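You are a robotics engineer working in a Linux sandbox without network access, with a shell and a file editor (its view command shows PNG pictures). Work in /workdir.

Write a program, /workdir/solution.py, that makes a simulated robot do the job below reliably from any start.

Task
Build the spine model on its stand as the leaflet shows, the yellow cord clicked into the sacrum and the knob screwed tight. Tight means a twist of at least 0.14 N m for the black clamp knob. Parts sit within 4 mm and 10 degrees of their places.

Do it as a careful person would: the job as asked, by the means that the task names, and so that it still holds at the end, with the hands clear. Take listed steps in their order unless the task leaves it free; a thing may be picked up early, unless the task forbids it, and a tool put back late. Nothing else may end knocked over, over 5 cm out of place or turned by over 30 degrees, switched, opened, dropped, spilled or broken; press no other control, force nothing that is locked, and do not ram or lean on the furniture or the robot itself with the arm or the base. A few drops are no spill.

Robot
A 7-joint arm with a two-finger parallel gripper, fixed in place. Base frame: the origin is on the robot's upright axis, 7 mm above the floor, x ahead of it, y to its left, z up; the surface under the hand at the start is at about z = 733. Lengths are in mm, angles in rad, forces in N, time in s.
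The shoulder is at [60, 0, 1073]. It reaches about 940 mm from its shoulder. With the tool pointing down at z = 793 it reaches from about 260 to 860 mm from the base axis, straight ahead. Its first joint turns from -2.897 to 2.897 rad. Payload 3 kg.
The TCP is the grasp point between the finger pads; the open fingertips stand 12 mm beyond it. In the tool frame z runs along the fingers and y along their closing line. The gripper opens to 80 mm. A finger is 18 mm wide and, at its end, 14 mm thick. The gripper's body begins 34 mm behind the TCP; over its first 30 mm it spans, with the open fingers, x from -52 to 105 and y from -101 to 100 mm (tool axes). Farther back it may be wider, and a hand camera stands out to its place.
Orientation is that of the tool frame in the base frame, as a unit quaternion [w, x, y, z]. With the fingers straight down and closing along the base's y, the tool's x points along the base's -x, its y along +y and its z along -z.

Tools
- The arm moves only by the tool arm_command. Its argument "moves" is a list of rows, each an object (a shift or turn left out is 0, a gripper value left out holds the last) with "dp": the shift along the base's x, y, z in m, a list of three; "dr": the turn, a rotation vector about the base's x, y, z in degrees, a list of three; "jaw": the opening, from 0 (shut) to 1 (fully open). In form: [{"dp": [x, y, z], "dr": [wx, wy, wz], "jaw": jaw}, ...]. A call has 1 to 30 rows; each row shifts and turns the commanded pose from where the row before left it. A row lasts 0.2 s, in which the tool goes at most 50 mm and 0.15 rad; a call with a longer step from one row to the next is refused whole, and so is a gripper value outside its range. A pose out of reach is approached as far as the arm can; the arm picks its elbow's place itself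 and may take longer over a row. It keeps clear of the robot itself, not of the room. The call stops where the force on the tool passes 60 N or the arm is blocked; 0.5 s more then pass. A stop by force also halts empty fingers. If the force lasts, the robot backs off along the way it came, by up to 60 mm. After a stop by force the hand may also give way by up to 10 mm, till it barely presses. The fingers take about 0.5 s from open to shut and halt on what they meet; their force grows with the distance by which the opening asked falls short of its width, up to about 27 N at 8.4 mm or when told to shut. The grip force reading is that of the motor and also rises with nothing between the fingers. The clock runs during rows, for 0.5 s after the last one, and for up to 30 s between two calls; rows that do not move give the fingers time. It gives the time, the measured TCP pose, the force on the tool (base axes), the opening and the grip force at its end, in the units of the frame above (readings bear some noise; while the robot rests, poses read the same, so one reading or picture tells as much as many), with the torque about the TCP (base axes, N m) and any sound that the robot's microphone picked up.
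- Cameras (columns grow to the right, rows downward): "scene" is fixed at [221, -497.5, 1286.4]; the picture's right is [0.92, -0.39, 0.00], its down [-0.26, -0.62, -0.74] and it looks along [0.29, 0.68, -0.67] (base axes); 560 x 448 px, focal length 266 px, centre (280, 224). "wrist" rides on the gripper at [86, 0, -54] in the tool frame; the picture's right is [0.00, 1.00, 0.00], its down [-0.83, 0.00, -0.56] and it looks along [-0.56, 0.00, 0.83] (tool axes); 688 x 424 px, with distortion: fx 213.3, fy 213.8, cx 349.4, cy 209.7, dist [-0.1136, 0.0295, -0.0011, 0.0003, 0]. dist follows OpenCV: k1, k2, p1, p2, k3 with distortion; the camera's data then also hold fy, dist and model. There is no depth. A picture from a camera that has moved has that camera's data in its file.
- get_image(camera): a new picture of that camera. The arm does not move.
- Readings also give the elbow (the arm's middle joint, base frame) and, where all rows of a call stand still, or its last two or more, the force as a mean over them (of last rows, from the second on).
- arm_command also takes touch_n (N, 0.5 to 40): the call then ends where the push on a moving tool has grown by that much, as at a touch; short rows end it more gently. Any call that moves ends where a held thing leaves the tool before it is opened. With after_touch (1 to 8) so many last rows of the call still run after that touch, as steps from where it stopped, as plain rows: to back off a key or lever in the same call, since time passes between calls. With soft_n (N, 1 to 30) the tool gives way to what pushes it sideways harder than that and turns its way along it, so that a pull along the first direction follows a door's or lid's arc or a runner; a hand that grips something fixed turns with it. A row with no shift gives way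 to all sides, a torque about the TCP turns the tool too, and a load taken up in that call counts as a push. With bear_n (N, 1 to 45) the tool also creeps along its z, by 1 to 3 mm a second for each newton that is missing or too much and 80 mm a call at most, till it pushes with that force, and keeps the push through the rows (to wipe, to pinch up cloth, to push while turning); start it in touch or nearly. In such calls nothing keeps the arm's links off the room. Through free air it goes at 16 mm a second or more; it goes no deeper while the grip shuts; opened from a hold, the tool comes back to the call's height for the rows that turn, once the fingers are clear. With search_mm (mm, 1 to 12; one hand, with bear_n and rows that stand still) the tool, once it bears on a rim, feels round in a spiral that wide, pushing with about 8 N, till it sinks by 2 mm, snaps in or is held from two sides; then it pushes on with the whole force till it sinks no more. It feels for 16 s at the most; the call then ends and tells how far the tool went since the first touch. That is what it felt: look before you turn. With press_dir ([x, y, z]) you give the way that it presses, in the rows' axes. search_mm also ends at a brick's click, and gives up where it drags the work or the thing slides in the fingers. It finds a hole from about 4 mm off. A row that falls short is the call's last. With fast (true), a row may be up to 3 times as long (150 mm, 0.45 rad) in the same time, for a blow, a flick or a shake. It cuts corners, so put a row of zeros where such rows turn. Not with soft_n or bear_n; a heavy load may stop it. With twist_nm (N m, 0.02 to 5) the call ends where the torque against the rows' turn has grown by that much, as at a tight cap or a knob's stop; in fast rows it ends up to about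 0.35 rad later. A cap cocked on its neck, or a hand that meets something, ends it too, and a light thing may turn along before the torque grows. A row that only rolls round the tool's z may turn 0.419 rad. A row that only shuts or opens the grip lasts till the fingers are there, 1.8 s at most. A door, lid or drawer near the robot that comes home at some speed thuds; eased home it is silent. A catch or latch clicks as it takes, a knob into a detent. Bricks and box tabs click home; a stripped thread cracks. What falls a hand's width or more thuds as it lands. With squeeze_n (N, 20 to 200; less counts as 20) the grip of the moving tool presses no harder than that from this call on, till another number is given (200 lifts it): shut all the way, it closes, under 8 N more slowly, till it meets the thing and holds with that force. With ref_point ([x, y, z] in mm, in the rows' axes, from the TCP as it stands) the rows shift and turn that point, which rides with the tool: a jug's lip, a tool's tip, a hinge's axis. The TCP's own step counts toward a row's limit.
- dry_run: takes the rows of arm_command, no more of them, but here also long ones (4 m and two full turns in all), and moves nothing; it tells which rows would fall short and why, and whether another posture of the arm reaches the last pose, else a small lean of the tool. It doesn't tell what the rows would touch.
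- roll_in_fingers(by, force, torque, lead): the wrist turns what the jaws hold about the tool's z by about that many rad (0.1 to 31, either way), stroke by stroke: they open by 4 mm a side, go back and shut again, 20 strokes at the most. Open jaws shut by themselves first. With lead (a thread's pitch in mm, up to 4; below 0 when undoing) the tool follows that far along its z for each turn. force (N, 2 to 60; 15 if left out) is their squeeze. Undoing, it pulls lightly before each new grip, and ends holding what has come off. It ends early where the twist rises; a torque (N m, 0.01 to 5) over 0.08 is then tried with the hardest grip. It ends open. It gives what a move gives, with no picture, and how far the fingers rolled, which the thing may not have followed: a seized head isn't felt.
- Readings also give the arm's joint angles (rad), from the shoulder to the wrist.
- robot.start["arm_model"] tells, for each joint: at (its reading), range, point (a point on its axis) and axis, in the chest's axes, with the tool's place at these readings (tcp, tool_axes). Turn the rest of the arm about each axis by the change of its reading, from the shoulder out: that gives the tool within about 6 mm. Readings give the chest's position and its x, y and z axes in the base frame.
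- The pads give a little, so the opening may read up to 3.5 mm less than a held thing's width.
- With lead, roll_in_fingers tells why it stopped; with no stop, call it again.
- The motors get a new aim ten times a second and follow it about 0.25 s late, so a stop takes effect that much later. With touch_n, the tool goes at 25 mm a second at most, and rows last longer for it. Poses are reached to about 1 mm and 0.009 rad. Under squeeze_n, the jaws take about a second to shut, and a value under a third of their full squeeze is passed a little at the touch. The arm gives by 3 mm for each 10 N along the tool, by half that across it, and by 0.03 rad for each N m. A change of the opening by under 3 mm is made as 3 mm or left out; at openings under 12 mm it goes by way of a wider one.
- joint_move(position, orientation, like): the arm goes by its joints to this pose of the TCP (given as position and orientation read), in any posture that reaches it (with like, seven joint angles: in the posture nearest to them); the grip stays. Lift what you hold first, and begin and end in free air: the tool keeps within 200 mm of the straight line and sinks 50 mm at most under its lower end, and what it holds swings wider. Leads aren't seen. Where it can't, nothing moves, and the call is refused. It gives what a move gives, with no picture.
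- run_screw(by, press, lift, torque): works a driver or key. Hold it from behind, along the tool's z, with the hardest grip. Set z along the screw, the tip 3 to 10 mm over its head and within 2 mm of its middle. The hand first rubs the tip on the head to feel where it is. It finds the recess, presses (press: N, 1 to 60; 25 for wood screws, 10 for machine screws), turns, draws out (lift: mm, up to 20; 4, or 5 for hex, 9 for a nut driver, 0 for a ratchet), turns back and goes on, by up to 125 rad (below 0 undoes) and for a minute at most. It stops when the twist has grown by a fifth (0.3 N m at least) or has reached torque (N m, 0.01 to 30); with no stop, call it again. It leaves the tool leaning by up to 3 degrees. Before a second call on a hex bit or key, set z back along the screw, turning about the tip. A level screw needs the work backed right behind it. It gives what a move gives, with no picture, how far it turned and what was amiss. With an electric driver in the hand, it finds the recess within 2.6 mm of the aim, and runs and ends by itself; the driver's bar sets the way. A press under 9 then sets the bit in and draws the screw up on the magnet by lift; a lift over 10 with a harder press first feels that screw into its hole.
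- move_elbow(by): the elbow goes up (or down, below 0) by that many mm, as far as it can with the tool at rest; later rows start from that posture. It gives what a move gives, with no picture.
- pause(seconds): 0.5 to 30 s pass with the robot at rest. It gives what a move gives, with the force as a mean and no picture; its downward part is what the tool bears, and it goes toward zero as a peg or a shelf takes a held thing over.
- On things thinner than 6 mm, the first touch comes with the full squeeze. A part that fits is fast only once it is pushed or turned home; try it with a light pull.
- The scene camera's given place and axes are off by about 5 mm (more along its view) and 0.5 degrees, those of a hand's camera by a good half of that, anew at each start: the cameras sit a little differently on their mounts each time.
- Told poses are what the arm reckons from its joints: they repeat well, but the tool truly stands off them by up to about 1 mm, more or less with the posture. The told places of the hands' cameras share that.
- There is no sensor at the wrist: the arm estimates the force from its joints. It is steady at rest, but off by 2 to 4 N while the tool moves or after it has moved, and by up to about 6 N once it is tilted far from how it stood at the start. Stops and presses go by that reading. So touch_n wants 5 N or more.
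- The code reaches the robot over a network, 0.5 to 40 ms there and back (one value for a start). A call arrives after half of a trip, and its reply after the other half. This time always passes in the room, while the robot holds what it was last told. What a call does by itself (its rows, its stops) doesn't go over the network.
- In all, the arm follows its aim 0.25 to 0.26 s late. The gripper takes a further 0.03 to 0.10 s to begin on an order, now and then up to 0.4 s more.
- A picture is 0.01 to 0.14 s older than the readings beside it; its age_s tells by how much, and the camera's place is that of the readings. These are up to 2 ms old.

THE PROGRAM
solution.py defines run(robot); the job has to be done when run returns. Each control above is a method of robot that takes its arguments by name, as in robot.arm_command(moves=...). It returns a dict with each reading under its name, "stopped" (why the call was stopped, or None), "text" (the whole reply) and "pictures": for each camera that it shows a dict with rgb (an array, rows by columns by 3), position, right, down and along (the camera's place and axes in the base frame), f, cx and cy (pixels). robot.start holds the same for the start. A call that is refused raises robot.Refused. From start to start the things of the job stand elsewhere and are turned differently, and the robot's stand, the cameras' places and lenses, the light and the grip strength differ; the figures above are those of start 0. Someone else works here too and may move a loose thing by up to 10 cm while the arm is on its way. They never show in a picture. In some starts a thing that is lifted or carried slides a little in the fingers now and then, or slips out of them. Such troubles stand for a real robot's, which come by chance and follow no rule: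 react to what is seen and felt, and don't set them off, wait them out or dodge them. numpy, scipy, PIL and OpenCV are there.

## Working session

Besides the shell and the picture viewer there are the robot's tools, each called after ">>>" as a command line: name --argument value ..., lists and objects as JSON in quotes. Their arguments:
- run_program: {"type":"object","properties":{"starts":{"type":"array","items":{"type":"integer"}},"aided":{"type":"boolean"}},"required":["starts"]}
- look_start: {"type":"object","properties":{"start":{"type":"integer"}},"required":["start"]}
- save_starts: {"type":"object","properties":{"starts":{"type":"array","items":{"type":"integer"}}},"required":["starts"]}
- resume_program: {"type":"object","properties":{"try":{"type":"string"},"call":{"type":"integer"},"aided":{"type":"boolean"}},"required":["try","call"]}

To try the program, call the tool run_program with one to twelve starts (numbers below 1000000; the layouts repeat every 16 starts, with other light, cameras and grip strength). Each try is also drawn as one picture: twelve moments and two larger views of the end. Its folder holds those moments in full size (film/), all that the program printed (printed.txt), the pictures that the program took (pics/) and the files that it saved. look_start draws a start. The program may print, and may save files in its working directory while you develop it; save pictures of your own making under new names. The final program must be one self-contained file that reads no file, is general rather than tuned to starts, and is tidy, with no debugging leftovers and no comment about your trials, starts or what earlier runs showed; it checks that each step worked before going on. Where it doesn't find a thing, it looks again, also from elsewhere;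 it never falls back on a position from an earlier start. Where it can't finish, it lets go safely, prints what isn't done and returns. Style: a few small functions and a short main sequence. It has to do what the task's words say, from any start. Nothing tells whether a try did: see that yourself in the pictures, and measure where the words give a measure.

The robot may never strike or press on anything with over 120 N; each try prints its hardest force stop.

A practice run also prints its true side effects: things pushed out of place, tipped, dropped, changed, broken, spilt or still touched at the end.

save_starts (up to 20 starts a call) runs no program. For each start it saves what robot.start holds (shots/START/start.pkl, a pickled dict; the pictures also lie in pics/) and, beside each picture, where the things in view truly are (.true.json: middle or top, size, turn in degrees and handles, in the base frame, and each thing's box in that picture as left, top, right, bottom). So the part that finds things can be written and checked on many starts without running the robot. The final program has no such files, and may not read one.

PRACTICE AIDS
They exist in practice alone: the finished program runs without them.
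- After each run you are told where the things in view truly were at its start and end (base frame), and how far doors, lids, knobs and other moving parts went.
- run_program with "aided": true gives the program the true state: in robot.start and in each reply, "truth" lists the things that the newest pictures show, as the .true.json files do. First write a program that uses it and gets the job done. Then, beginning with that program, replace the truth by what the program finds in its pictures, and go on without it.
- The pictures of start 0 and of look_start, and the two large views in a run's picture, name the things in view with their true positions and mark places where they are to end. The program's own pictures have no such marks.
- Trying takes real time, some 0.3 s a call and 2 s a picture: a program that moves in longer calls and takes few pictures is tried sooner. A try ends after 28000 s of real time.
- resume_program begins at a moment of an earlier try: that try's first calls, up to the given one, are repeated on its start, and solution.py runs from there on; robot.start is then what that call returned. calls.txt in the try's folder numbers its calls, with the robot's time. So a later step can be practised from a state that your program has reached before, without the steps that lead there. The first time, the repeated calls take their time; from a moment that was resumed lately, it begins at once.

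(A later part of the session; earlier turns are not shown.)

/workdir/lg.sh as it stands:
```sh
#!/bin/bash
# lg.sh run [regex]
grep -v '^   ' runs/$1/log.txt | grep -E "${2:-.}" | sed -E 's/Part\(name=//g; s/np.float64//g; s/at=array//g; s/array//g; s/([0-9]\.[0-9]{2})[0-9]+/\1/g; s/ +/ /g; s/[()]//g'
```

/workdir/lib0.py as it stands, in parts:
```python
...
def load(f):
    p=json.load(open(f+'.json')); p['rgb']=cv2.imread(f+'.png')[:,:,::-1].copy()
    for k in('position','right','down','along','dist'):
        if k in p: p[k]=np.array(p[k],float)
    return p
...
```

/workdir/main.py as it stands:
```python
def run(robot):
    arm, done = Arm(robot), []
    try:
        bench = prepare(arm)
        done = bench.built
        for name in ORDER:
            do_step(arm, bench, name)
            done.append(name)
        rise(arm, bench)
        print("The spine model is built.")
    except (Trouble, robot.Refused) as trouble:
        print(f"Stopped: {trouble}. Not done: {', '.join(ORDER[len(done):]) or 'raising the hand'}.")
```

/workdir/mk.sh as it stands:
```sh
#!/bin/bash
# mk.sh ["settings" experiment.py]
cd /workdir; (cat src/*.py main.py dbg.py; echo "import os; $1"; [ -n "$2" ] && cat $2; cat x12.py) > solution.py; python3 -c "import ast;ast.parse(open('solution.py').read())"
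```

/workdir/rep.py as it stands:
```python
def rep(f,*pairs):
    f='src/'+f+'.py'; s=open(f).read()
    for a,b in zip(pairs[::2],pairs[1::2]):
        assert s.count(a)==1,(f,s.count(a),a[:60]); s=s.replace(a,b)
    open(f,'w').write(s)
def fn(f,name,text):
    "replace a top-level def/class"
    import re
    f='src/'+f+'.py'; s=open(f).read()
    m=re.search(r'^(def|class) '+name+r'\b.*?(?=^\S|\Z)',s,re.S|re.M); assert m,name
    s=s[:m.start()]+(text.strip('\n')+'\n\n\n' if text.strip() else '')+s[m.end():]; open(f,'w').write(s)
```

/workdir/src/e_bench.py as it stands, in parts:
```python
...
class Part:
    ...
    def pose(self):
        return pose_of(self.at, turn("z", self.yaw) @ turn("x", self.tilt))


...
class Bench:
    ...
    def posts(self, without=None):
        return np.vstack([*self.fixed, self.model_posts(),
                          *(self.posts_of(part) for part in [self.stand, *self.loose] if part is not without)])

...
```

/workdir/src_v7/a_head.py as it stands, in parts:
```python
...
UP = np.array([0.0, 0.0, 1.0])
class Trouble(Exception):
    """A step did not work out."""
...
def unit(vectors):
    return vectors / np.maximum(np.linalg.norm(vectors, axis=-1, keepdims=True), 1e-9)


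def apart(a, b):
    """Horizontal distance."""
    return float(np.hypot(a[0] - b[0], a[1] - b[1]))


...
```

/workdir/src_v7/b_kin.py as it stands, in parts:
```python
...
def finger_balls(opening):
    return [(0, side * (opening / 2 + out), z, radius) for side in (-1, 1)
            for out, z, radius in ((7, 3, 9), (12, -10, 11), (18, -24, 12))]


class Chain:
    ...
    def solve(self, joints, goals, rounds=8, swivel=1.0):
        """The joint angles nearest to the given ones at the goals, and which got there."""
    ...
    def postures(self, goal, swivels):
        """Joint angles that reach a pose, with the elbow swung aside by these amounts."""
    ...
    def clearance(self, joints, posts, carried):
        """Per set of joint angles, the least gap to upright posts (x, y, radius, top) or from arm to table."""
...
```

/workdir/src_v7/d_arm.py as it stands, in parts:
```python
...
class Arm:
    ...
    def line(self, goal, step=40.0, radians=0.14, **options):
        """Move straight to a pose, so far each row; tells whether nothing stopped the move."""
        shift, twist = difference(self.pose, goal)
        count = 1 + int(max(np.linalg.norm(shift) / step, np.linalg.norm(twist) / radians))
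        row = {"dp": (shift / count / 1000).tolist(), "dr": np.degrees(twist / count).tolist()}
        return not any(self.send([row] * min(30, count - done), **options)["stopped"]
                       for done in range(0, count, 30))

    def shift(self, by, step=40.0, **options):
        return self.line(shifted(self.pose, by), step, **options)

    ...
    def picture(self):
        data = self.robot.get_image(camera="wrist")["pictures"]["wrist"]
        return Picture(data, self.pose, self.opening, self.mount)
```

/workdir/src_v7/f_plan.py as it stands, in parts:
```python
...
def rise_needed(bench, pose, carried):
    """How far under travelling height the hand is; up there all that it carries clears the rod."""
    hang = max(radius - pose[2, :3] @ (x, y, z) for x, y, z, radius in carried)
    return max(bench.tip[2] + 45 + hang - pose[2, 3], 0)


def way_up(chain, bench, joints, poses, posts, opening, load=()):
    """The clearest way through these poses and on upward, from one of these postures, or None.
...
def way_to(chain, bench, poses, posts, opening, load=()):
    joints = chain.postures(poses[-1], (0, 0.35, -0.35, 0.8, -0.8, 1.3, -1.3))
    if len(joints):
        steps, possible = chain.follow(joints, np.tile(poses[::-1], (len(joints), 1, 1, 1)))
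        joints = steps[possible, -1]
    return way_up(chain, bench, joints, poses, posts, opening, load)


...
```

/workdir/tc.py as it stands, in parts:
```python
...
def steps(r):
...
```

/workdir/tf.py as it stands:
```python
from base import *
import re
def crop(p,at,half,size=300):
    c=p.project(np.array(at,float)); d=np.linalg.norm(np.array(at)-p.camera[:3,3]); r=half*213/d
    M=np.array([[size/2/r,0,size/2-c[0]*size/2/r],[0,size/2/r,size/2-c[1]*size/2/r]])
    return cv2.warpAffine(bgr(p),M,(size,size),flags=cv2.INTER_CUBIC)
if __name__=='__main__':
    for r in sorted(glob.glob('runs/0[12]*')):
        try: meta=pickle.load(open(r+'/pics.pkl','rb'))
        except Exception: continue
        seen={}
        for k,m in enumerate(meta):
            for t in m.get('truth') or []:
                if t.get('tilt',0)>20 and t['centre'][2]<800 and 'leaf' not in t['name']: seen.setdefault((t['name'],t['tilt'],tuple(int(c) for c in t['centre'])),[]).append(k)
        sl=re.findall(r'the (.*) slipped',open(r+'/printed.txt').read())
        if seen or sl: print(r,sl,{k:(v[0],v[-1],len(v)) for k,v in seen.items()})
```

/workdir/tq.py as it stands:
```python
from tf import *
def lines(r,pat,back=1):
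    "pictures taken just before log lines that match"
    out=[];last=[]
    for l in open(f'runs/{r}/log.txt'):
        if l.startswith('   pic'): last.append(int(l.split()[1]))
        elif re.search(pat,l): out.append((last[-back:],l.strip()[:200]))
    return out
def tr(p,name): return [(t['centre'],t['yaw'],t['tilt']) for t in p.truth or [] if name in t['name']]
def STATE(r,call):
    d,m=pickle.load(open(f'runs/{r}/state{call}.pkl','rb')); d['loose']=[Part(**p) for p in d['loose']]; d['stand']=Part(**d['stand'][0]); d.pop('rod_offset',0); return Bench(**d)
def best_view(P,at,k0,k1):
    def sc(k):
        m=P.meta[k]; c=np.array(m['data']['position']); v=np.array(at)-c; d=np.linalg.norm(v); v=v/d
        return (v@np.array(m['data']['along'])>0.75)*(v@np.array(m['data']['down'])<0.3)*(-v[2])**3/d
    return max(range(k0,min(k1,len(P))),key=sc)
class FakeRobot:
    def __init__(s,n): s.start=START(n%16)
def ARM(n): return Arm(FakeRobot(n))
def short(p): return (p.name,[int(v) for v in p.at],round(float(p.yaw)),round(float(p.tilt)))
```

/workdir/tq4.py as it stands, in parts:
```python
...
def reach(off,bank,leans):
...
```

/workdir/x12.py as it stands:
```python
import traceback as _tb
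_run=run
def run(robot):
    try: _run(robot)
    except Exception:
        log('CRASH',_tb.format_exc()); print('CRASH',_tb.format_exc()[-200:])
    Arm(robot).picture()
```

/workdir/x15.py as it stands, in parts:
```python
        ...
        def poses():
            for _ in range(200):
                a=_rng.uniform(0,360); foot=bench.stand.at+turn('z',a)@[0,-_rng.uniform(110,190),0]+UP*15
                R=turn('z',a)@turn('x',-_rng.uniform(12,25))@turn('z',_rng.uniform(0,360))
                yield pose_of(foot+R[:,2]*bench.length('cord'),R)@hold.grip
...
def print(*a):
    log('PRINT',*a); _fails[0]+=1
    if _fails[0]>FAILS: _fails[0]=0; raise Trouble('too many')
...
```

View /workdir/v/m.png

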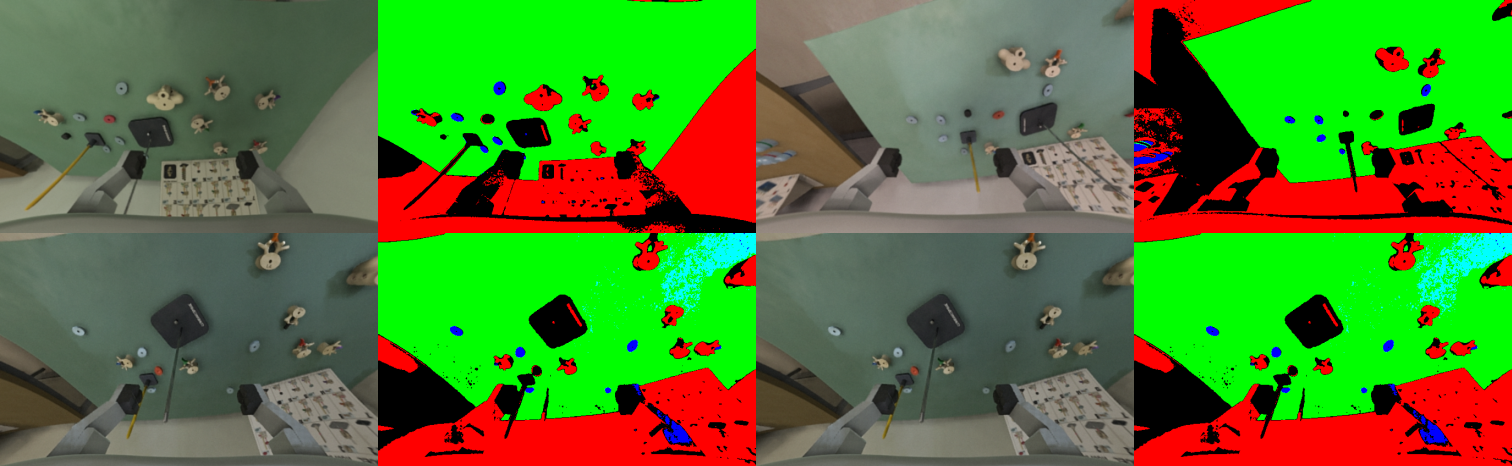

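```bash
cd /workdir && python3 - <<'E'
from rep import *
fn('c_vis','colour_mask','''
def colour_mask(picture, table, name, shade=0.12):
    """Where a picture has the named colour; colours are judged against the table's nearby."""
    colour = (picture.colour - table).astype(np.float32)
    bare = np.linalg.norm(cv2.blur(colour, (3, 3))[..., :2], axis=-1) < 0.085
    if name == "table":
        return bare
    nearby = cv2.blur(colour * (bare * picture.free)[..., None], (121, 121)) + UP * 1e-3 * np.median(colour[..., 2])
    red, blue, light = colour.transpose(2, 0, 1) - nearby.transpose(2, 0, 1) / (
        cv2.blur(bare * picture.free, (121, 121)) + 1e-3)
    masks = {"bone": (red > 0.12) & (red < 0.5) & (red - blue > 0.05) & (blue > -0.3) & (light > -shade),
             "grey": (blue > 0.06) & (blue - red > -0.01) & (light > -shade),
             "red": (red > 0.55) & (red + blue / 3 > 0.5),
             "yellow": (blue < -0.35) & (red > 0.12) & (red < 0.6),
             "dark": (light < -0.15) & (red + blue - light > 0.35) & (red < 0.4)}
    return masks[name]
''')
E
python3 ta4.py; cat src/f_plan.py; grep -E "^(STEP|DRAW)|^   >" runs/036_start97/log.txt | grep -B1 STEP | grep -v '^--' | cut -c1-30 | head -14 | tr '\n' ' '
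```

```text
[(('disc', 'false'), 1), (('disc', 'ok'), 295), (('knob', 'false'), 2), (('knob', 'ok'), 34), (('knob', 'unlocated'), 7), (('sacrum', 'false'), 2), (('sacrum', 'ok'), 55), (('sacrum', 'unspotted'), 1), (('vertebra', 'as T12'), 2), (('vertebra', 'false'), 13), (('vertebra', 'ok'), 198), (('vertebra', 'unlocated'), 1)]
[(3012, 'knob', 'unlocated'), (3041, 'knob', 'unlocated'), (3100, 'T12', 'unlocated'), (3101, 'knob', 'unlocated'), (3102, 'L1', 'as T12'), (3111, 'sacrum', 'unspotted'), (3112, 'knob', 'unlocated'), (3119, 'knob', 'unlocated'), (3124, 'knob', 'unlocated'), (3130, 'L4', 'as T12'), (3138, 'knob', 'unlocated')]
[(5, 'vertebra'), (17, 'vertebra'), (21, 'sacrum'), (74, 'vertebra'), (3010, 'vertebra'), (3022, 'vertebra'), (3028, 'vertebra'), (3030, 'vertebra'), (3038, 'vertebra'), (3067, 'knob'), (3074, 'vertebra'), (3076, 'vertebra'), (3095, 'sacrum'), (3114, 'grey disc'), (3124, 'vertebra'), (3124, 'vertebra'), (3127, 'vertebra'), (3133, 'knob')]
# ---------------------------------------------------------------- getting about

SAFE_GAP, ROOMY_GAP = 2.0, 15.0
# Where the hand may leave the table's airspace: so far toward the robot, so far to the left.
EXITS = [[(0, 0), (60, 0), (130, 0), (220, 0)],
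         [(back, side) for back in (-70, 0, 90, 200) for side in (-170, -80, 80, 170)] + [(-80, 0)]]


@dataclass
class Way:
    """Poses from low over the table up to travelling height, and the joint angles up there."""
    poses: list
    joints: np.ndarray
    cost: float


def gap_cost(gap):
    return np.inf if gap < SAFE_GAP else max(ROOMY_GAP - gap, 0) ** 2 / 30


def rise_needed(bench, pose, carried):
    """How far under travelling height the hand is; up there all that it carries clears the rod."""
    hang = max(radius - pose[2, :3] @ (x, y, z) for x, y, z, radius in carried)
    return max(bench.tip[2] + 45 + hang - pose[2, 3], 0)


def way_up(chain, bench, joints, poses, posts, opening, load=()):
    """The clearest way through these poses and on upward, from one of these postures, or None.

    The load counts only past the given poses, where it has come free."""
    posts = posts[np.hypot(*(posts[:, :2] - poses[0][:2, 3]).T) - posts[:, 2] < 650]
    fingers, given, last = finger_balls(opening), len(poses), poses[-1]
    if len(joints):
        joints = joints[chain.clearance(joints, posts, fingers) >= SAFE_GAP]
    if not len(joints):
        return None
    carried = fingers + list(load)
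    rise = rise_needed(bench, last, carried)
    radial = turn("z", bearing(last[:3, 3] - chain.shoulder))
    best = Way([], joints[0], np.inf)
    for exits in EXITS:
        shifts = [radial @ [-back, side, rise] for back, side in exits]
        paths = np.array([poses + [shifted(last, shift * (k / 16) ** 2) for k in range(2, 17)] for shift in shifts])
        steps, possible = chain.follow(np.repeat(joints, len(exits), 0), np.tile(paths, (len(joints), 1, 1, 1)))
        for index in np.flatnonzero(possible):
            cost = np.abs(steps[index, :, 2]).max() ** 2 + np.hypot(*exits[index % len(exits)]) / 300
            if cost >= best.cost:
                continue
            low = chain.clearance(steps[index, :given], posts, fingers).min()
            high = chain.clearance(steps[index, given:], posts, carried)
            cost += gap_cost(low) / 2 + gap_cost(high.min()) / 2 + gap_cost(high[3:].min())
            if cost < best.cost:
                best = Way([*poses, paths[index % len(exits), -1]], steps[index, -1], cost)
        if best.cost < 3:
            break
    return best if best.poses else None


def way_to(chain, bench, poses, posts, opening, load=()):
    joints = chain.postures(poses[-1], (0, 0.35, -0.35, 0.8, -0.8, 1.3, -1.3))
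    if len(joints):
        steps, possible = chain.follow(joints, np.tile(poses[::-1], (len(joints), 1, 1, 1)))
        joints = steps[possible, -1]
    return way_up(chain, bench, joints, poses, posts, opening, load)


def rise(arm, bench):
    """Go up to travelling height; a hand that is hemmed in first feels its way straight up."""
    while rise_needed(bench, arm.pose, finger_balls(arm.opening) + arm.load) > 3:
        way = way_up(arm.chain, bench, arm.joints[None], [arm.pose], bench.posts(), arm.opening, arm.load)
        level = arm.pose[2, 3]
        free = arm.line(way.poses[-1]) if way else arm.shift(UP * 25, 5, touch_n=20)
        if not free or arm.pose[2, 3] < level + 1:
            raise Trouble("the way up is not free")


def line_is_clear(arm, bench, poses):
    """Whether the hand can go straight to the first pose, and then on through the others."""
    path = np.array([[*poses_between(arm.pose, poses[0], 30), *poses]])
    (steps,), (possible,) = arm.chain.follow(arm.joints[None], path)
    posts, fingers = bench.posts(), finger_balls(arm.opening)
    gaps = arm.chain.clearance(steps[:30], posts, fingers + arm.load)
    return (possible and np.abs(steps[29:, 2]).max() < 0.6
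            and gaps.min() >= max(min(ROOMY_GAP, gaps[0], gaps[-1]), SAFE_GAP)
            and arm.chain.clearance(steps[30:], posts, fingers).min() >= SAFE_GAP)


def travel(arm, bench, way):
    """Go to the highest of a way's given poses: straight if that is clear, else over the top."""
    if not line_is_clear(arm, bench, way.poses[-2::-1]):
        rise(arm, bench)
        if not arm.swing(way.poses[-1], way.joints):
            raise Trouble("the arm was stopped on its way across")
    if not arm.line(way.poses[-2]):
        raise Trouble("the arm was stopped on its way")


def go_to(arm, bench, poses):
    """Go to the first of these poses that is well clear of everything; returns it, or None."""
    posts = bench.posts()
    for pose in poses:
        way = way_to(arm.chain, bench, [pose], posts, arm.opening, arm.load)
        if way and way.cost < 2:
            travel(arm, bench, way)
            return pose
    return None


def look_from(arm, bench, poses):
    return None if go_to(arm, bench, poses) is None else arm.picture()


def camera_at(position, yaw, lean):
    pose = hand_pose(position, yaw, lean)
    return shifted(pose, pose[:3, :3] @ [-86, 0, 54])


def over(arm, point, distances):
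    """Poses that put the camera straight over a point, those with the least turning first."""
    azimuth = bearing(point - arm.chain.shoulder)
    now = bearing(arm.pose[:3, 1]) - 90 - bearing(arm.pose[:3, 3] - arm.chain.shoulder)
    yaws = sorted(range(-90, 181, 45), key=lambda yaw: abs(wrap(yaw - now)) + abs(yaw) / 2)
    for distance, lean, yaw in product(distances, (20, 35), yaws):
        yield camera_at(point + UP * distance, azimuth + yaw, lean)


def look_round(arm, bench, tip, count):
    """Pictures of a pole's tip from so many sides, a quarter turn apart."""
    azimuth, pictures = bearing(tip - arm.chain.shoulder), []
    for side in (-90, 0, 90, 180)[::1 if arm.joints[6] > -0.8 else -1]:
        yaws = azimuth + side + np.array([0, 20, -20])
        pictures += filter(None, [look_from(arm, bench, (
            camera_at(tip + turn("z", yaw) @ [-45, 0, height], yaw, lean)
            for height, lean, yaw in product((75, 110, 150), (0, -12, 20), yaws)))])
        if len(pictures) == count:
            break
    if len(pictures) < 2:
        raise Trouble("there is no room to look from two sides")
    return pictures


DRAW [0. 0. 0.] STEP 0 call 76    > 117 207.8 (202) [670.8, - STEP 1 call 118    > 155 261.0 (259) [646.0, - STEP 2 call 156    > 198 335.1 (340) [643.9, - STEP 3 call 199    > 246 409.9 (449) [645.3, - STEP 4 call 247    > 373 593.1 (667) [519.6, 3 STEP 4 call 374    > 550 865.9 (990) [519.1, 3 STEP 4 call 551 
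```

```bash
cd /workdir && ./mk.sh && cat > ta8.py <<'E'
from tq import *
for r in sorted(glob.glob('runs/02[49]*')+glob.glob('runs/03[56]*')):
    meta=pickle.load(open(r+'/pics.pkl','rb')); last={}
    for k,m in enumerate(meta):
        for t in m.get('truth') or []:
            n=t['name']
            if 'grey' in n: continue
            if n in last and 25<apart(t['centre'],last[n][1])<110 and abs(t['centre'][2]-last[n][1][2])<2 and t['centre'][2]<790 and m['opening']>60 or n in last and r.endswith('96') and 25<apart(t['centre'],last[n][1]) and 'red t' in n:
                print(r[5:],n[:12],last[n][0],k,last[n][1][:2],t['centre'][:2],'hand',round(apart(m['tool'][:3,3],last[n][1])),round(apart(last[n][1],(60,0))),round(apart(t['centre'],(60,0))))
            last[n]=(k,t['centre'])
import os
far=[]
for n in range(16):
    T={tuple(t['centre']):t for c in('scene','wrist') for t in json.load(open(f'shots/{n}/pics/000_{c}.true.json'))['things'] if 'leaf' not in t['name']}
    sh=ARM(n).chain.shoulder; print(n,sh.round(),sorted([round(apart(c,sh)) for c in T])[-4:],end='; ')
E
python3 ta8.py
```

```text
024_start1 blue tipped  106 107 [719.0, -565.0] [747.0, -594.0] hand 69 868 908
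024_start15 black tipped 186 187 [711.0, 276.0] [654.0, 295.0] hand 24 707 663
024_start8 green tipped 99 100 [787.0, 88.0] [724.0, 95.0] hand 12 732 671
029_start80 model sacrum 15 16 [695.0, 102.0] [674.0, 123.0] hand 62 643 626
035_start96 red tipped v 47 48 [690.0, 584.0] [692.0, 621.0] hand 66 859 886
035_start96 red tipped v 48 49 [692.0, 621.0] [695.0, 682.0] hand 90 886 932
0 [  60.    0. 1073.] [752, 755, 842, 859]; 1 [  60.    0. 1073.] [765, 768, 859, 868]; 2 [  60.    0. 1073.] [792, 843, 862, 864]; 3 [  60.   -0. 1073.] [781, 786, 832, 856]; 4 [  60.    0. 1073.] [789, 791, 803, 831]; 5 [  60.   -0. 1073.] [744, 748, 776, 878]; 6 [  60.   -0. 1073.] [752, 785, 803, 835]; 7 [  60.    0. 1073.] [781, 793, 793, 807]; 8 [  60.   -0. 1073.] [735, 749, 806, 834]; 9 [  60.    0. 1073.] [775, 789, 803, 823]; 10 [  60.    0. 1073.] [738, 757, 804, 827]; 11 [  60.    0. 1073.] [718, 771, 776, 864]; 12 [  60.   -0. 1073.] [725, 751, 760, 761]; 13 [  60.    0. 1073.] [750, 755, 772, 789]; 14 [  60.   -0. 1073.] [762, 781, 814, 855]; 15 [  60.   -0. 1073.] [743, 747, 776, 807]; 
```

>>> run_program --starts '[97]' --aided true

```text
start 97: the program ran to its end; ended at 474 s after 304 calls; force stops 0; side effects: none; picture: runs/044_start97/film.png
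truly, at the start (base frame, mm): model stand middle [691.0, -235.0, 887.0], turned -133.0 degrees; model sacrum middle [601.0, 48.0, 768.0], turned -105.0 degrees; grey spinal disc middle [476.0, -470.0, 748.0], turned 162.0 degrees; red tipped vertebra middle [736.0, 302.0, 759.0], turned -118.0 degrees; red spinal disc middle [782.0, -466.0, 748.0], turned -127.0 degrees; orange tipped vertebra middle [390.0, 54.0, 759.0], turned 176.0 degrees; grey spinal disc middle [543.0, -176.0, 748.0], turned -19.0 degrees; green tipped vertebra middle [716.0, -50.0, 759.0], turned -62.0 degrees; grey spinal disc middle [594.0, -552.0, 748.0], turned -153.0 degrees; blue tipped vertebra middle [719.0, -565.0, 759.0], turned 149.0 degrees; grey spinal disc middle [564.0, -66.0, 748.0], turned 52.0 degrees; purple tipped vertebra middle [429.0, 192.0, 759.0], turned -48.0 degrees; grey spinal disc middle [609.0, -456.0, 748.0], turned -131.0 degrees; black tipped vertebra middle [613.0, 205.0, 759.0], turned -85.0 degrees; yellow spinal cord rod middle [704.0, -413.0, 868.0], turned -1.0 degrees; black clamp knob middle [472.0, -164.0, 752.0], turned 179.0 degrees
truly, at the end (base frame, mm): model stand middle [689.0, -234.0, 887.0], turned -137.0 degrees; model sacrum middle [690.0, -235.0, 784.0], turned -136.0 degrees; grey spinal disc middle [476.0, -470.0, 748.0], turned 162.0 degrees; red tipped vertebra middle [696.0, -243.0, 833.0], turned -140.0 degrees; red spinal disc middle [682.0, -227.0, 848.0], turned 47.0 degrees; orange tipped vertebra middle [390.0, 54.0, 759.0], turned 176.0 degrees; green tipped vertebra middle [716.0, -50.0, 759.0], turned -62.0 degrees; grey spinal disc middle [594.0, -552.0, 748.0], turned -153.0 degrees; blue tipped vertebra middle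 [719.0, -565.0, 759.0], turned 149.0 degrees; grey spinal disc middle [564.0, -66.0, 748.0], turned 52.0 degrees; purple tipped vertebra middle [429.0, 192.0, 759.0], turned -48.0 degrees; grey spinal disc middle [609.0, -456.0, 748.0], turned -131.0 degrees; black tipped vertebra middle [613.0, 205.0, 759.0], turned -85.0 degrees; yellow spinal cord rod middle [700.0, -246.0, 893.0], turned -139.0 degrees; black clamp knob middle [472.0, -164.0, 752.0], turned 179.0 degrees
Trying again: the way up is not free.
Trying again: the way up is not free.
Trying again: the way up is not free.
Trying again: the way up is not free.
Trying again: the way up is not free.
Trying again: the way up is not free.
Trying again: the way up is not free.
Trying again: the way up is not free.
Trying again: the way up is not free.
Trying again: the way up is not free.
Stopped: the L4 could not be fitted. Not done: L4, grey disc, L3, grey disc, L2, grey disc, L1, grey disc, T12, knob.
```

```bash
cd /workdir && grep -n -m1 -B14 -A8 "TROUBLE" runs/044_start97/log.txt | cut -c1-230; tail -3 runs/044_start97/log.txt | cut -c1-200
```

```text
374-shows red disc 38.5
375-askew red disc 4.4 0.98 [-0.17  0.07]
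376-STEP 5 call 285
377-   > 286 454.5 (456) [642.8, -212.3, 1087.7] F [0.8, -0.4, -1.4] Mz -0.05 w 57.7 q [-0.37  0.21  0.02  1.76  0.    1.18 -3.14] 
378-   > 287 458.0 (458) [342.0, 292.2, 1087.8] F [1.1, -1.3, 0.3] Mz 0.0 w 57.7 q [ 1.38 -0.5  -0.39  2.5  -0.58  1.18 -1.31] 
379-   > 288 460.4 (459) [338.4, 108.8, 819.4] F [0.5, -0.9, 0.3] Mz -0.09 w 57.7 q [ 0.95 -0.02 -0.7   2.92 -1.61  0.26 -0.74] 
380-   pic 66
381-letters 0.77773017
382-look_at Part(name='L4', at=array([391.3 ,  75.79, 769.14]), yaw=np.float64(176.98251215781377), tilt=0.0) Part(name='L4', at=array([391.43,  75.8 , 769.14]), yaw=np.float64(175.77887973546234), tilt=0.0)
383-   > 290 461.5 (461) [338.3, 109.0, 819.4] F [0.5, -0.5, 0.8] Mz -0.12 w 73.8 q [ 0.95 -0.02 -0.7   2.92 -1.61  0.26 -0.75] 
384-   > 291 463.3 (462) [338.3, 109.0, 844.7] F [-0.4, -0.4, 0.3] Mz 0.02 w 73.8 q [ 0.94 -0.19 -0.69  2.99 -1.44  0.37 -0.96] 
385-   > 292 465.1 (463) [338.0, 108.7, 869.7] F [0.6, -0.4, -1.2] Mz -0.22 w 73.8 q [ 0.9  -0.35 -0.64  3.03 -1.29  0.48 -1.13] 
386-   > 293 466.1 (464) [338.0, 108.7, 872.9] F [0.1, -1.1, -1.4] Mz -0.12 w 73.8 q [ 0.9  -0.37 -0.64  3.03 -1.27  0.49 -1.14] {'out of reach, approached as far as the arm can': "row 2 (row 2: the arm would meet the robot's body
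387-   > 294 466.8 (464) [338.1, 108.6, 872.9] F [0.4, -1.1, -1.5] Mz -0.12 w 73.8 q [ 0.9  -0.37 -0.64  3.03 -1.27  0.49 -1.14] {'out of reach, approached as far as the arm can': "row 1 (row 1: the arm would meet the robot's body
388:TROUBLE the way up is not free
389-STEP 5 call 294
390-inspect L4
391-   > 295 467.6 (465) [338.1, 108.7, 872.9] F [0.2, -1.0, -1.3] Mz -0.12 w 73.8 q [ 0.9  -0.37 -0.64  3.03 -1.27  0.49 -1.14] {'out of reach, approached as far as the arm can': "row 1 (row 1: the arm would meet the robot's body
392-TROUBLE the way up is not free
393-STEP 5 call 295
394-inspect L4
395-   > 296 468.5 (466) [338.1, 108.7, 872.9] F [0.1, -0.9, -1.6] Mz -0.11 w 73.8 q [ 0.9  -0.37 -0.64  3.03 -1.27  0.49 -1.14] {'out of reach, approached as far as the arm can': "row 1 (row 1: the arm would meet the robot's body
396-TROUBLE the way up is not free
TROUBLE the way up is not free
   > 304 0.0 (470) [392.2, 121.2, 1047.5] F [0.0, 0.0, 0.0] Mz 0.0 w 80.0 q [ 0.43 -0.59 -0.08  2.7  -0.05  1.03  0.39] 
   pic 67
```

```bash
cd /workdir && cat > ta9.py <<'E'
from tq import *
b=STATE('044_start97',285); a=ARM(97); P=RUN('044_start97'); p=P[66]
print(a.chain.low,a.chain.high)
q=np.array([[0.95,-0.02,-0.7,2.92,-1.61,0.26,-0.75]]); q,_=a.chain.solve(q,p.tool)
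for op in (57.7,73.8):
    w=way_up(a.chain,b,q,[p.tool],b.posts(),op); print(a.chain.clearance(q,b.posts(),finger_balls(op)), w and (w.cost,w.poses[-1][:3,3]))
w=way_to(a.chain,b,[p.tool],b.posts(),57.7); print(w.cost,w.poses[-1][:3,3],w.joints, a.chain.postures(p.tool,(0,.35,-.35,.8,-.8,1.3,-1.3)))
E
python3 ta9.py
```

```text
[-2.8  -1.67 -2.8   0.56 -2.8  -0.52 -3.59] [2.8  1.67 2.8  2.98 2.8  2.45 2.02]
[54.73] None
[52.79] None
1.2528258770283414 [ 341.81  292.62 1088.35] [ 1.42 -0.51 -0.43  2.5  -0.6   1.19 -1.29] [[ 0.26 -0.02  0.    2.92 -1.62  0.25 -0.74]
 [-0.09 -0.02  0.35  2.92 -1.62  0.24 -0.74]
 [ 0.61 -0.02 -0.35  2.92 -1.62  0.25 -0.74]
 [-0.54 -0.02  0.8   2.92 -1.61  0.23 -0.74]
 [ 1.05 -0.02 -0.8   2.92 -1.62  0.26 -0.74]
 [-1.03 -0.06  1.3   2.92 -1.6   0.2  -0.73]
 [ 1.55 -0.06 -1.3   2.92 -1.63  0.3  -0.74]]
```

```bash
cd /workdir && python3 - <<'E'
from rep import *
fn('f_plan','rise','''
def rise(arm, bench):
    """Go up to travelling height; a hand that is hemmed in feels its way up, or else toward easier reach."""
    free = True
    for _ in range(20):
        if rise_needed(bench, arm.pose, finger_balls(arm.opening) + arm.load) < 3:
            return
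        way = free and way_up(arm.chain, bench, arm.joints[None], [arm.pose], bench.posts(), arm.opening, arm.load)
        level, outward = arm.pose[2, 3], (arm.pose[:3, 3] - arm.chain.shoulder) * [1, 1, 0]
        free = arm.line(way.poses[-1]) if way else arm.shift(UP * 25, 5, touch_n=20)
        if arm.pose[2, 3] < level + 2:
            arm.shift(unit(unit(outward) * 480 - outward) * 15, 3, touch_n=8)
    raise Trouble("the way up is not free")
''')
rep('f_plan','+ [(-80, 0)]]','+ [(-80, 0), (-160, 0)]]',
'''            cost = np.abs(steps[index, :, 2]).max() ** 2 + np.hypot(*exits[index % len(exits)]) / 300
''','''            swivel, elbow = np.abs(steps[index, :, 2:4]).max(0)
            cost = swivel ** 2 + 12 * max(elbow - 2.8, 0) + np.hypot(*exits[index % len(exits)]) / 300
''')
E
python3 ta9.py | head -4; ./mk.sh
```

```text
[-2.8  -1.67 -2.8   0.56 -2.8  -0.52 -3.59] [2.8  1.67 2.8  2.98 2.8  2.45 2.02]
[54.73] (np.float64(2.7790396740300585), array([ 487.45,  166.96, 1088.35]))
[52.79] (np.float64(2.7791143967643133), array([ 487.45,  166.96, 1088.38]))
2.5355459313943065 [ 487.45  166.96 1088.35] [ 0.86 -0.4  -0.38  2.46 -0.56  0.95 -1.78] [[ 0.26 -0.02  0.    2.92 -1.62  0.25 -0.74]
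```

>>> run_program --starts '[97,98,99,100]' --aided true

```text
start 97: the program ran to its end; ended at 3584 s after 3052 calls; force stops 0; side effects: none; picture: runs/045_start97/film.png
truly, at the start (base frame, mm): model stand middle [691.0, -235.0, 887.0], turned -133.0 degrees; model sacrum middle [601.0, 48.0, 768.0], turned -105.0 degrees; grey spinal disc middle [476.0, -470.0, 748.0], turned 162.0 degrees; red tipped vertebra middle [736.0, 302.0, 759.0], turned -118.0 degrees; red spinal disc middle [782.0, -466.0, 748.0], turned -127.0 degrees; orange tipped vertebra middle [390.0, 54.0, 759.0], turned 176.0 degrees; grey spinal disc middle [543.0, -176.0, 748.0], turned -19.0 degrees; green tipped vertebra middle [716.0, -50.0, 759.0], turned -62.0 degrees; grey spinal disc middle [594.0, -552.0, 748.0], turned -153.0 degrees; blue tipped vertebra middle [719.0, -565.0, 759.0], turned 149.0 degrees; grey spinal disc middle [564.0, -66.0, 748.0], turned 52.0 degrees; purple tipped vertebra middle [429.0, 192.0, 759.0], turned -48.0 degrees; grey spinal disc middle [609.0, -456.0, 748.0], turned -131.0 degrees; black tipped vertebra middle [613.0, 205.0, 759.0], turned -85.0 degrees; yellow spinal cord rod middle [704.0, -413.0, 868.0], turned -1.0 degrees; black clamp knob middle [472.0, -164.0, 752.0], turned 179.0 degrees
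truly, at the end (base frame, mm): model stand middle [686.0, -231.0, 887.0], turned -136.0 degrees; model sacrum middle [687.0, -233.0, 784.0], turned -136.0 degrees; grey spinal disc middle [679.0, -225.0, 953.0], turned -134.0 degrees; red tipped vertebra middle [696.0, -238.0, 833.0], turned -128.0 degrees; orange tipped vertebra middle [694.0, -241.0, 868.0], turned -137.0 degrees; green tipped vertebra middle [696.0, -239.0, 903.0], turned -129.0 degrees; grey spinal disc middle [678.0, -225.0, 988.0], turned 51.0 degrees; blue tipped vertebra middle [695.0, -240.0, 938.0], turned -133.0 degrees; purple tipped vertebra middle [695.0, -240.0, 973.0], turned -133.0 degrees; black tipped vertebra middle [696.0, -239.0, 1008.0], turned -129.0 degrees; yellow spinal cord rod middle [698.0, -244.0, 893.0], turned -137.0 degrees; black clamp knob middle [679.0, -224.0, 1028.0], turned 81.0 degrees
Trying again: the knob did not go on.
Trying again: the knob did not go on.
Trying again: the knob did not go on.
Trying again: the knob is not on the rod.
Trying again: the knob did not go on.
Trying again: the knob did not go on.
Trying again: the knob did not go on.
Trying again: the knob did not go on.
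Trying again: the knob did not go on.
The spine model is built.

start 98: the program ran to its end; ended at 2843 s after 2258 calls; force stops 0; side effects: none; picture: runs/045_start98/film.png
truly, at the start (base frame, mm): model stand middle [621.0, 286.0, 894.0], turned -150.0 degrees; model sacrum middle [632.0, 97.0, 770.0], turned -142.0 degrees; grey spinal disc middle [888.0, 238.0, 750.0], turned -87.0 degrees; red tipped vertebra middle [498.0, 720.0, 760.0], turned -7.0 degrees; red spinal disc middle [746.0, 5.0, 750.0], turned 52.0 degrees; orange tipped vertebra middle [347.0, 293.0, 760.0], turned 154.0 degrees; grey spinal disc middle [539.0, 141.0, 750.0], turned -16.0 degrees; green tipped vertebra middle [780.0, 329.0, 760.0], turned 166.0 degrees; grey spinal disc middle [497.0, 247.0, 750.0], turned 139.0 degrees; blue tipped vertebra middle [781.0, 159.0, 760.0], turned 64.0 degrees; grey spinal disc middle [916.0, -114.0, 750.0], turned -147.0 degrees; purple tipped vertebra middle [491.0, 385.0, 760.0], turned 121.0 degrees; grey spinal disc middle [791.0, -93.0, 750.0], turned 64.0 degrees; black tipped vertebra middle [596.0, 433.0, 760.0], turned -111.0 degrees; yellow spinal cord rod middle [843.0, 102.0, 874.0], turned 30.0 degrees; black clamp knob middle [634.0, -108.0, 754.0], turned 164.0 degrees
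truly, at the end (base frame, mm): model stand middle [622.0, 286.0, 894.0], turned -150.0 degrees; model sacrum middle [623.0, 284.0, 786.0], turned -150.0 degrees; blue tipped vertebra middle [627.0, 275.0, 947.0], turned -152.0 degrees; purple tipped vertebra middle [629.0, 276.0, 983.0], turned -148.0 degrees; black tipped vertebra middle [629.0, 276.0, 1020.0], turned -147.0 degrees; black clamp knob middle [625.0, -109.0, 754.0], turned -63.0 degrees
Trying again: the grey disc is out of reach.
Trying again: the grey disc is out of reach.
Trying again: the knob did not go on.
Trying again: the knob is not on the rod.
Trying again: the knob is not on the rod.
Trying again: the knob did not go on.
Trying again: the knob did not go on.
Trying again: the knob is not on the rod.
Trying again: the knob did not go on.
Trying again: the knob did not go on.
Trying again: the knob is not on the rod.
Trying again: the knob did not go on.
Stopped: the knob could not be fitted. Not done: knob.

start 99: the program ran to its end; ended at 1365 s after 988 calls; force stops 0; side effects: none; picture: runs/045_start99/film.png
truly, at the start (base frame, mm): model stand middle [836.0, 88.0, 888.0], turned -93.0 degrees; model sacrum middle [473.0, 438.0, 764.0], turned 83.0 degrees; grey spinal disc middle [508.0, 166.0, 744.0], turned -106.0 degrees; red tipped vertebra middle [690.0, 544.0, 755.0], turned 150.0 degrees; red spinal disc middle [569.0, 10.0, 744.0], turned 42.0 degrees; orange tipped vertebra middle [482.0, 271.0, 755.0], turned 20.0 degrees; grey spinal disc middle [588.0, 130.0, 744.0], turned -18.0 degrees; green tipped vertebra middle [644.0, 309.0, 755.0], turned 45.0 degrees; grey spinal disc middle [627.0, -223.0, 744.0], turned 79.0 degrees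; blue tipped vertebra middle [686.0, 58.0, 755.0], turned -154.0 degrees; grey spinal disc middle [478.0, 27.0, 744.0], turned 40.0 degrees; purple tipped vertebra middle [542.0, 585.0, 755.0], turned 177.0 degrees; grey spinal disc middle [383.0, -145.0, 744.0], turned -89.0 degrees; black tipped vertebra middle [761.0, 356.0, 755.0], turned 5.0 degrees; yellow spinal cord rod middle [729.0, -79.0, 868.0], turned -4.0 degrees; black clamp knob middle [910.0, -102.0, 748.0], turned -90.0 degrees
truly, at the end (base frame, mm): model stand middle [784.0, 80.0, 888.0], turned -97.0 degrees; model sacrum middle [787.0, 79.0, 781.0], turned -96.0 degrees; grey spinal disc middle [775.0, 81.0, 957.0], turned 87.0 degrees; red tipped vertebra middle [796.0, 78.0, 832.0], turned -98.0 degrees; orange tipped vertebra middle [796.0, 78.0, 868.0], turned -97.0 degrees; green tipped vertebra middle [796.0, 78.0, 905.0], turned -97.0 degrees; grey spinal disc middle [774.0, 81.0, 920.0], turned -94.0 degrees; blue tipped vertebra middle [797.0, 78.0, 941.0], turned -98.0 degrees; purple tipped vertebra middle [797.0, 78.0, 977.0], turned -97.0 degrees; grey spinal disc middle [774.0, 81.0, 993.0], turned 86.0 degrees; black tipped vertebra middle [798.0, 79.0, 1014.0], turned -96.0 degrees; yellow spinal cord rod middle [802.0, 78.0, 894.0], turned -102.0 degrees; black clamp knob middle [774.0, 81.0, 1034.0], turned -30.0 degrees
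The spine model is built.

start 100: the program ran to its end; ended at 1412 s after 1026 calls; force stops 0; side effects: none; picture: runs/045_start100/film.png
truly, at the start (base frame, mm): model stand middle [682.0, 159.0, 892.0], turned -93.0 degrees; model sacrum middle [440.0, 30.0, 767.0], turned -176.0 degrees; grey spinal disc middle [462.0, -82.0, 747.0], turned 24.0 degrees; red tipped vertebra middle [683.0, 484.0, 758.0], turned 95.0 degrees; red spinal disc middle [543.0, 79.0, 747.0], turned 153.0 degrees; orange tipped vertebra middle [576.0, 451.0, 758.0], turned -3.0 degrees; grey spinal disc middle [556.0, -199.0, 747.0], turned -84.0 degrees; green tipped vertebra middle [848.0, 68.0, 758.0], turned -67.0 degrees; grey spinal disc middle [808.0, 230.0, 747.0], turned -3.0 degrees; blue tipped vertebra middle [711.0, -44.0, 758.0], turned 5.0 degrees; grey spinal disc middle [634.0, -140.0, 747.0], turned -4.0 degrees; purple tipped vertebra middle [617.0, 314.0, 758.0], turned -138.0 degrees; grey spinal disc middle [815.0, -347.0, 747.0], turned 73.0 degrees; black tipped vertebra middle [797.0, 319.0, 758.0], turned -4.0 degrees; yellow spinal cord rod middle [775.0, -170.0, 872.0], turned 3.0 degrees; black clamp knob middle [471.0, -300.0, 751.0], turned 100.0 degrees
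truly, at the end (base frame, mm): model stand middle [687.0, 157.0, 892.0], turned -105.0 degrees; model sacrum middle [689.0, 156.0, 784.0], turned -106.0 degrees; grey spinal disc middle [677.0, 159.0, 925.0], turned -104.0 degrees; red tipped vertebra middle [699.0, 154.0, 835.0], turned -105.0 degrees; red spinal disc middle [677.0, 159.0, 851.0], turned 77.0 degrees; orange tipped vertebra middle [699.0, 153.0, 872.0], turned -104.0 degrees; grey spinal disc middle [677.0, 159.0, 962.0], turned -102.0 degrees; green tipped vertebra middle [700.0, 155.0, 909.0], turned -101.0 degrees; blue tipped vertebra middle [700.0, 153.0, 946.0], turned -105.0 degrees; grey spinal disc middle [677.0, 160.0, 888.0], turned 73.0 degrees; purple tipped vertebra middle [699.0, 153.0, 983.0], turned -106.0 degrees; grey spinal disc middle [678.0, 159.0, 998.0], turned 74.0 degrees; black tipped vertebra middle [700.0, 152.0, 1019.0], turned -106.0 degrees; yellow spinal cord rod middle [705.0, 151.0, 898.0], turned -103.0 degrees; black clamp knob middle [677.0, 160.0, 1040.0], turned 96.0 degrees
The spine model is built.
```

```bash
cd /workdir; ls runs/045_start97 | grep -v state | tr '\n' ' '; for s in 97 98; do echo == $s; ./lg.sh 045_start$s 'felt|^grip knob|^feed knob|TROUBLE|^stroke|^rod' | awk '/grip knob/{f=1} /^felt/||f' | awk '/^feed knob/{c++; if(c>3)next} !/^feed knob/{c=0} {print}' | head -24 | cut -c1-150; done
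```

```text
bench.pkl calls.txt film film.png log.txt pics pics.pkl printed.txt solution.py == 97
felt [ 551.49 -344.02 738.71] 743.8
felt [ 682.84 -228.91 1027.87] 1031.1
grip knob 26.0 27.36 [-0.32 0. -0.98] 0
feed knob 7.9 [1.2, -1.0, 0.0] True
feed knob 7.8 [1.4, 0.3, -0.5] True
feed knob 7.9 [0.1, -1.5, 1.0] True
TROUBLE the knob did not go on
rod [-4.61 2.15] [ 0.18 -0.05] 0.48
grip knob 26.7 27.36 [-0.23 0. -0.79] 0
grip knob 26.7 27.36 [-0.26 -0. -0.78] 0
feed knob 7.9 [0.1, -1.0, 2.0] True
feed knob 8.0 [-0.5, -1.2, -0.3] True
feed knob 8.0 [1.0, -0.7, 1.6] True
TROUBLE the knob did not go on
rod [-4.66 2.01] [-0.05 -0.2 ] 0.46
grip knob 26.7 27.36 [ 0.61 0. -1.08] 0
grip knob 26.7 27.36 [ 0.32 0. -0.89] 0
feed knob 7.7 [0.2, -0.5, 1.5] True
feed knob 7.7 [0.1, 0.2, 0.6] True
feed knob 7.9 [0.2, -1.1, 0.2] True
TROUBLE the knob did not go on
rod [ 0.62 -0.71] [ 5.15 -2.48] 0.64
TROUBLE the knob is not on the rod
rod [-4.24 2.52] [-4.75 2.9 ] 0.48
== 98
felt [460.38 512.11 744.44] 745.0
felt [ 615.72 292.91 1040.58] 1044.3
grip knob 27.7 28.51 [-0.1 0. -1.86] 0
feed knob 7.4 [0.0, -0.5, 1.2] True
feed knob 7.3 [-0.2, -0.7, 0.2] True
feed knob 7.5 [-0.8, -0.3, 0.7] True
TROUBLE the knob did not go on
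rod [-1.89 3.55] [1.2 0.4] 0.44
TROUBLE the knob is not on the rod
rod [-1.72 3.81] [ 0.1 -0.09] 0.48
TROUBLE the knob is not on the rod
rod [-2.34 4.37] [-0.81 1.12] 0.45
grip knob 27.4 28.51 [ 0.1 0. -0.67] 0
grip knob 27.4 28.51 [-0.36 -0. -1.37] 0
feed knob 7.7 [0.0, -1.4, 1.4] True
feed knob 7.9 [0.9, -1.2, 0.9] True
feed knob 7.7 [1.1, -2.5, 0.8] True
TROUBLE the knob did not go on
rod [-2.28 4.99] [0.15 0.31] 0.59
grip knob 27.0 28.51 [-0.01 0. -1.27] 0
grip knob 27.0 28.51 [ 0.66 0. -0.16] 0
feed knob 9.1 [0.2, -2.1, 0.9] True
feed knob 8.9 [0.1, -0.6, 0.4] True
feed knob 8.7 [0.7, -1.4, 1.6] True
```

```bash
cd /workdir && for s in 99 100; do echo == $s; ./lg.sh 045_start$s 'felt|^grip knob|^feed knob|TROUBLE|^stroke' | cut -c1-150;  ./lg.sh 045_start$s '^tighten' | tail -7 | cut -c1-150; done; grep -h "^feed knob" runs/029*/log.txt | cut -c1-60
```

```text
== 99
felt [ 545.35 -121.05 740.57] 739.6
felt [ 826.13 88.63 1035.06] 1038.0
grip knob 27.7 28.42 [ 2.27 -2.27 -1.42] 22
grip knob 27.4 28.42 [-0.61 -0. -0.92] 0
feed knob 0.9 [2.8, 0.1, -0.1] False
stroke 0 0.0 -1.0 [1.3, 2.7, 11.7] ['model', [784, 80, 888], -97, 0, 'black', [774, 81, 1038], 37, 0]
stroke 1 -0.15 -1.5 [-0.9, 3.3, 13.7] ['model', [784, 80, 888], -97, 0, 'black', [774, 81, 1038], 127, 0]
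stroke 2 -0.02 -1.5 [0.6, -1.7, 12.2] ['model', [784, 80, 888], -97, 0, 'black', [774, 81, 1037], -144, 0]
stroke 3 -0.06 -0.7 [-5.4, 0.5, 13.4] ['model', [784, 80, 888], -97, 0, 'black', [774, 81, 1036], -54, 0]
stroke 4 0.0 -1.6 [0.1, 1.2, 11.3] ['model', [784, 80, 888], -97, 0, 'black', [774, 81, 1035], 36, 0]
stroke 5 0.01 -0.6 [-1.0, 0.8, 13.7] ['model', [784, 80, 888], -97, 0, 'black', [774, 81, 1035], 35, 0]
stroke 6 -0.06 0.3 [-3.5, 0.3, 14.4] ['model', [784, 80, 888], -97, 0, 'black', [774, 81, 1035], 126, 0]
tighten 0 -0.05 263.7 2.4 [-3.6, 0.8, 11.8] ['model', [784, 80, 888], -97, 0, 'black', [774, 81, 1034], 5, 0]
tighten 0 0.09 263.5 2.3 [-2.8, 1.0, 12.3] ['model', [784, 80, 888], -97, 0, 'black', [774, 81, 1034], -5, 0]
tighten 0 0.16 263.4 2.2 [-2.0, 0.0, 12.8] ['model', [784, 80, 888], -97, 0, 'black', [774, 81, 1034], -15, 0]
tighten 0 0.13 263.5 2.1 [-3.3, -0.5, 13.1] ['model', [784, 80, 888], -97, 0, 'black', [774, 81, 1034], -25, 0]
tighten 0 0.36 263.6 1.8 [-1.5, 0.7, 13.0] ['model', [784, 80, 888], -97, 0, 'black', [774, 81, 1034], -30, 0]
tighten 0 0.28 263.5 0.6 [0.2, 1.3, 9.2] ['model', [784, 80, 888], -97, 0, 'black', [774, 81, 1034], -30, 0]
tighten 0 0.26 263.3 -0.2 [-1.3, 0.9, 10.3] ['model', [784, 80, 888], -97, 0, 'black', [774, 81, 1034], -30, 0]
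== 100
felt [490.4 200.86 745.64] 742.2
felt [ 671.18 158.01 1039.39] 1042.6
grip knob 27.3 28.62 [ 0.12 0. -1.27] 0
feed knob 2.7 [-2.1, 0.7, 7.0] False
stroke 0 0.17 -1.2 [-2.5, 0.0, 16.6] ['model', [685, 157, 892], -98, 0, 'black', [675, 158, 1045], 94, 0]
stroke 1 0.15 -0.6 [-6.0, 1.5, 16.1] ['model', [685, 157, 892], -98, 0, 'black', [675, 158, 1044], -176, 0]
stroke 2 0.02 -0.7 [-3.1, -0.6, 15.6] ['model', [685, 157, 892], -98, 0, 'black', [675, 158, 1043], -86, 0]
stroke 3 0.18 -0.9 [-3.3, -0.9, 15.9] ['model', [685, 157, 892], -98, 0, 'black', [675, 158, 1042], 4, 0]
stroke 4 -0.05 -0.7 [-4.1, 0.0, 17.8] ['model', [685, 157, 892], -98, 0, 'black', [674, 158, 1042], 94, 0]
stroke 5 0.15 -0.1 [-4.7, -2.3, 18.5] ['model', [685, 157, 892], -98, 0, 'black', [674, 158, 1042], 94, 0]
stroke 6 0.16 -0.7 [-4.3, -2.4, 16.4] ['model', [685, 157, 892], -98, 0, 'black', [675, 159, 1041], -176, 0]
stroke 7 -0.02 -0.1 [-2.1, 0.1, 17.5] ['model', [685, 157, 892], -98, 0, 'black', [675, 159, 1040], -85, 0]
tighten 0 -0.12 262.0 3.0 [-7.1, -2.1, 13.7] ['model', [685, 157, 892], -98, 0, 'black', [675, 159, 1040], 141, 0]
tighten 0 -0.08 261.7 3.0 [-6.7, -3.6, 14.1] ['model', [685, 157, 892], -98, 0, 'black', [675, 159, 1040], 131, 0]
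tighten 0 0.05 261.4 3.0 [-3.2, -0.4, 12.9] ['model', [685, 157, 892], -98, 0, 'black', [675, 159, 1040], 121, 0]
tighten 0 0.04 261.4 3.0 [-4.2, 2.2, 13.4] ['model', [685, 157, 892], -98, 0, 'black', [675, 159, 1040], 112, 0]
tighten 0 0.17 261.2 3.0 [-3.4, -0.6, 13.7] ['model', [686, 158, 892], -99, 0, 'black', [676, 159, 1040], 102, 0]
tighten 1 0.4 257.3 2.9 [-0.7, -0.3, 2.4] ['model', [687, 157, 892], -103, 0, 'black', [677, 159, 1040], 97, 0]
tighten 1 0.4 254.7 2.9 [0.3, 0.2, 2.7] ['model', [687, 157, 892], -105, 0, 'black', [677, 160, 1040], 96, 0]
feed knob 2.8 [0.2, -1.1, 5.1] False
feed knob 2.5 [-1.2, -1.0, 3.5] False
feed knob 1.0 [-0.6, 0.3, 2.3] False
feed knob 8.0 [0.4, 3.6, -0.3] True
feed knob 7.8 [0.6, 0.6, 0.6] True
feed knob 7.3 [0.9, 3.4, -0.4] True
feed knob 7.9 [1.3, 1.6, -0.8] True
feed knob 8.0 [0.6, 0.6, -1.3] True
feed knob 8.0 [-0.8, 2.1, -1.0] True
feed knob 8.1 [0.9, 0.9, 1.2] True
feed knob 5.7 [1.8, 0.9, 0.1] True
feed knob 6.0 [0.5, 1.7, -0.5] True
feed knob 7.0 [2.0, 2.2, -0.9] True
feed knob 8.0 [0.9, 1.8, 0.4] True
feed knob 8.0 [-0.3, 1.3, -0.7] True
feed knob 7.9 [1.3, 2.1, -1.6] True
feed knob 8.0 [0.8, 2.1, -0.7] True
feed knob 7.8 [-1.1, 0.8, -0.7] True
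feed knob 8.0 [0.2, 2.2, 0.1] True
feed knob 7.9 [1.0, 2.9, -0.5] True
feed knob 7.9 [1.7, 2.3, -0.1] True
feed knob 8.0 [2.2, 2.0, -1.4] True
feed knob 1.9 [1.8, 2.8, -1.3] True
feed knob 1.3 [-1.0, -1.0, 0.1] True
feed knob 1.9 [-2.2, -1.2, 5.2] False
feed knob 6.6 [-0.3, -0.1, -0.6] True
feed knob 7.5 [0.8, 1.2, 0.7] True
feed knob 7.1 [-0.4, 0.2, -0.7] True
feed knob 6.5 [0.9, 0.5, -0.2] True
feed knob 2.3 [1.5, 1.9, 3.9] False
feed knob 7.2 [-2.4, -4.9, 0.1] True
feed knob 8.0 [-0.7, -4.3, 0.1] True
feed knob 6.7 [0.0, -3.2, 0.8] True
feed knob 3.4 [-0.7, -3.7, 0.9] True
```

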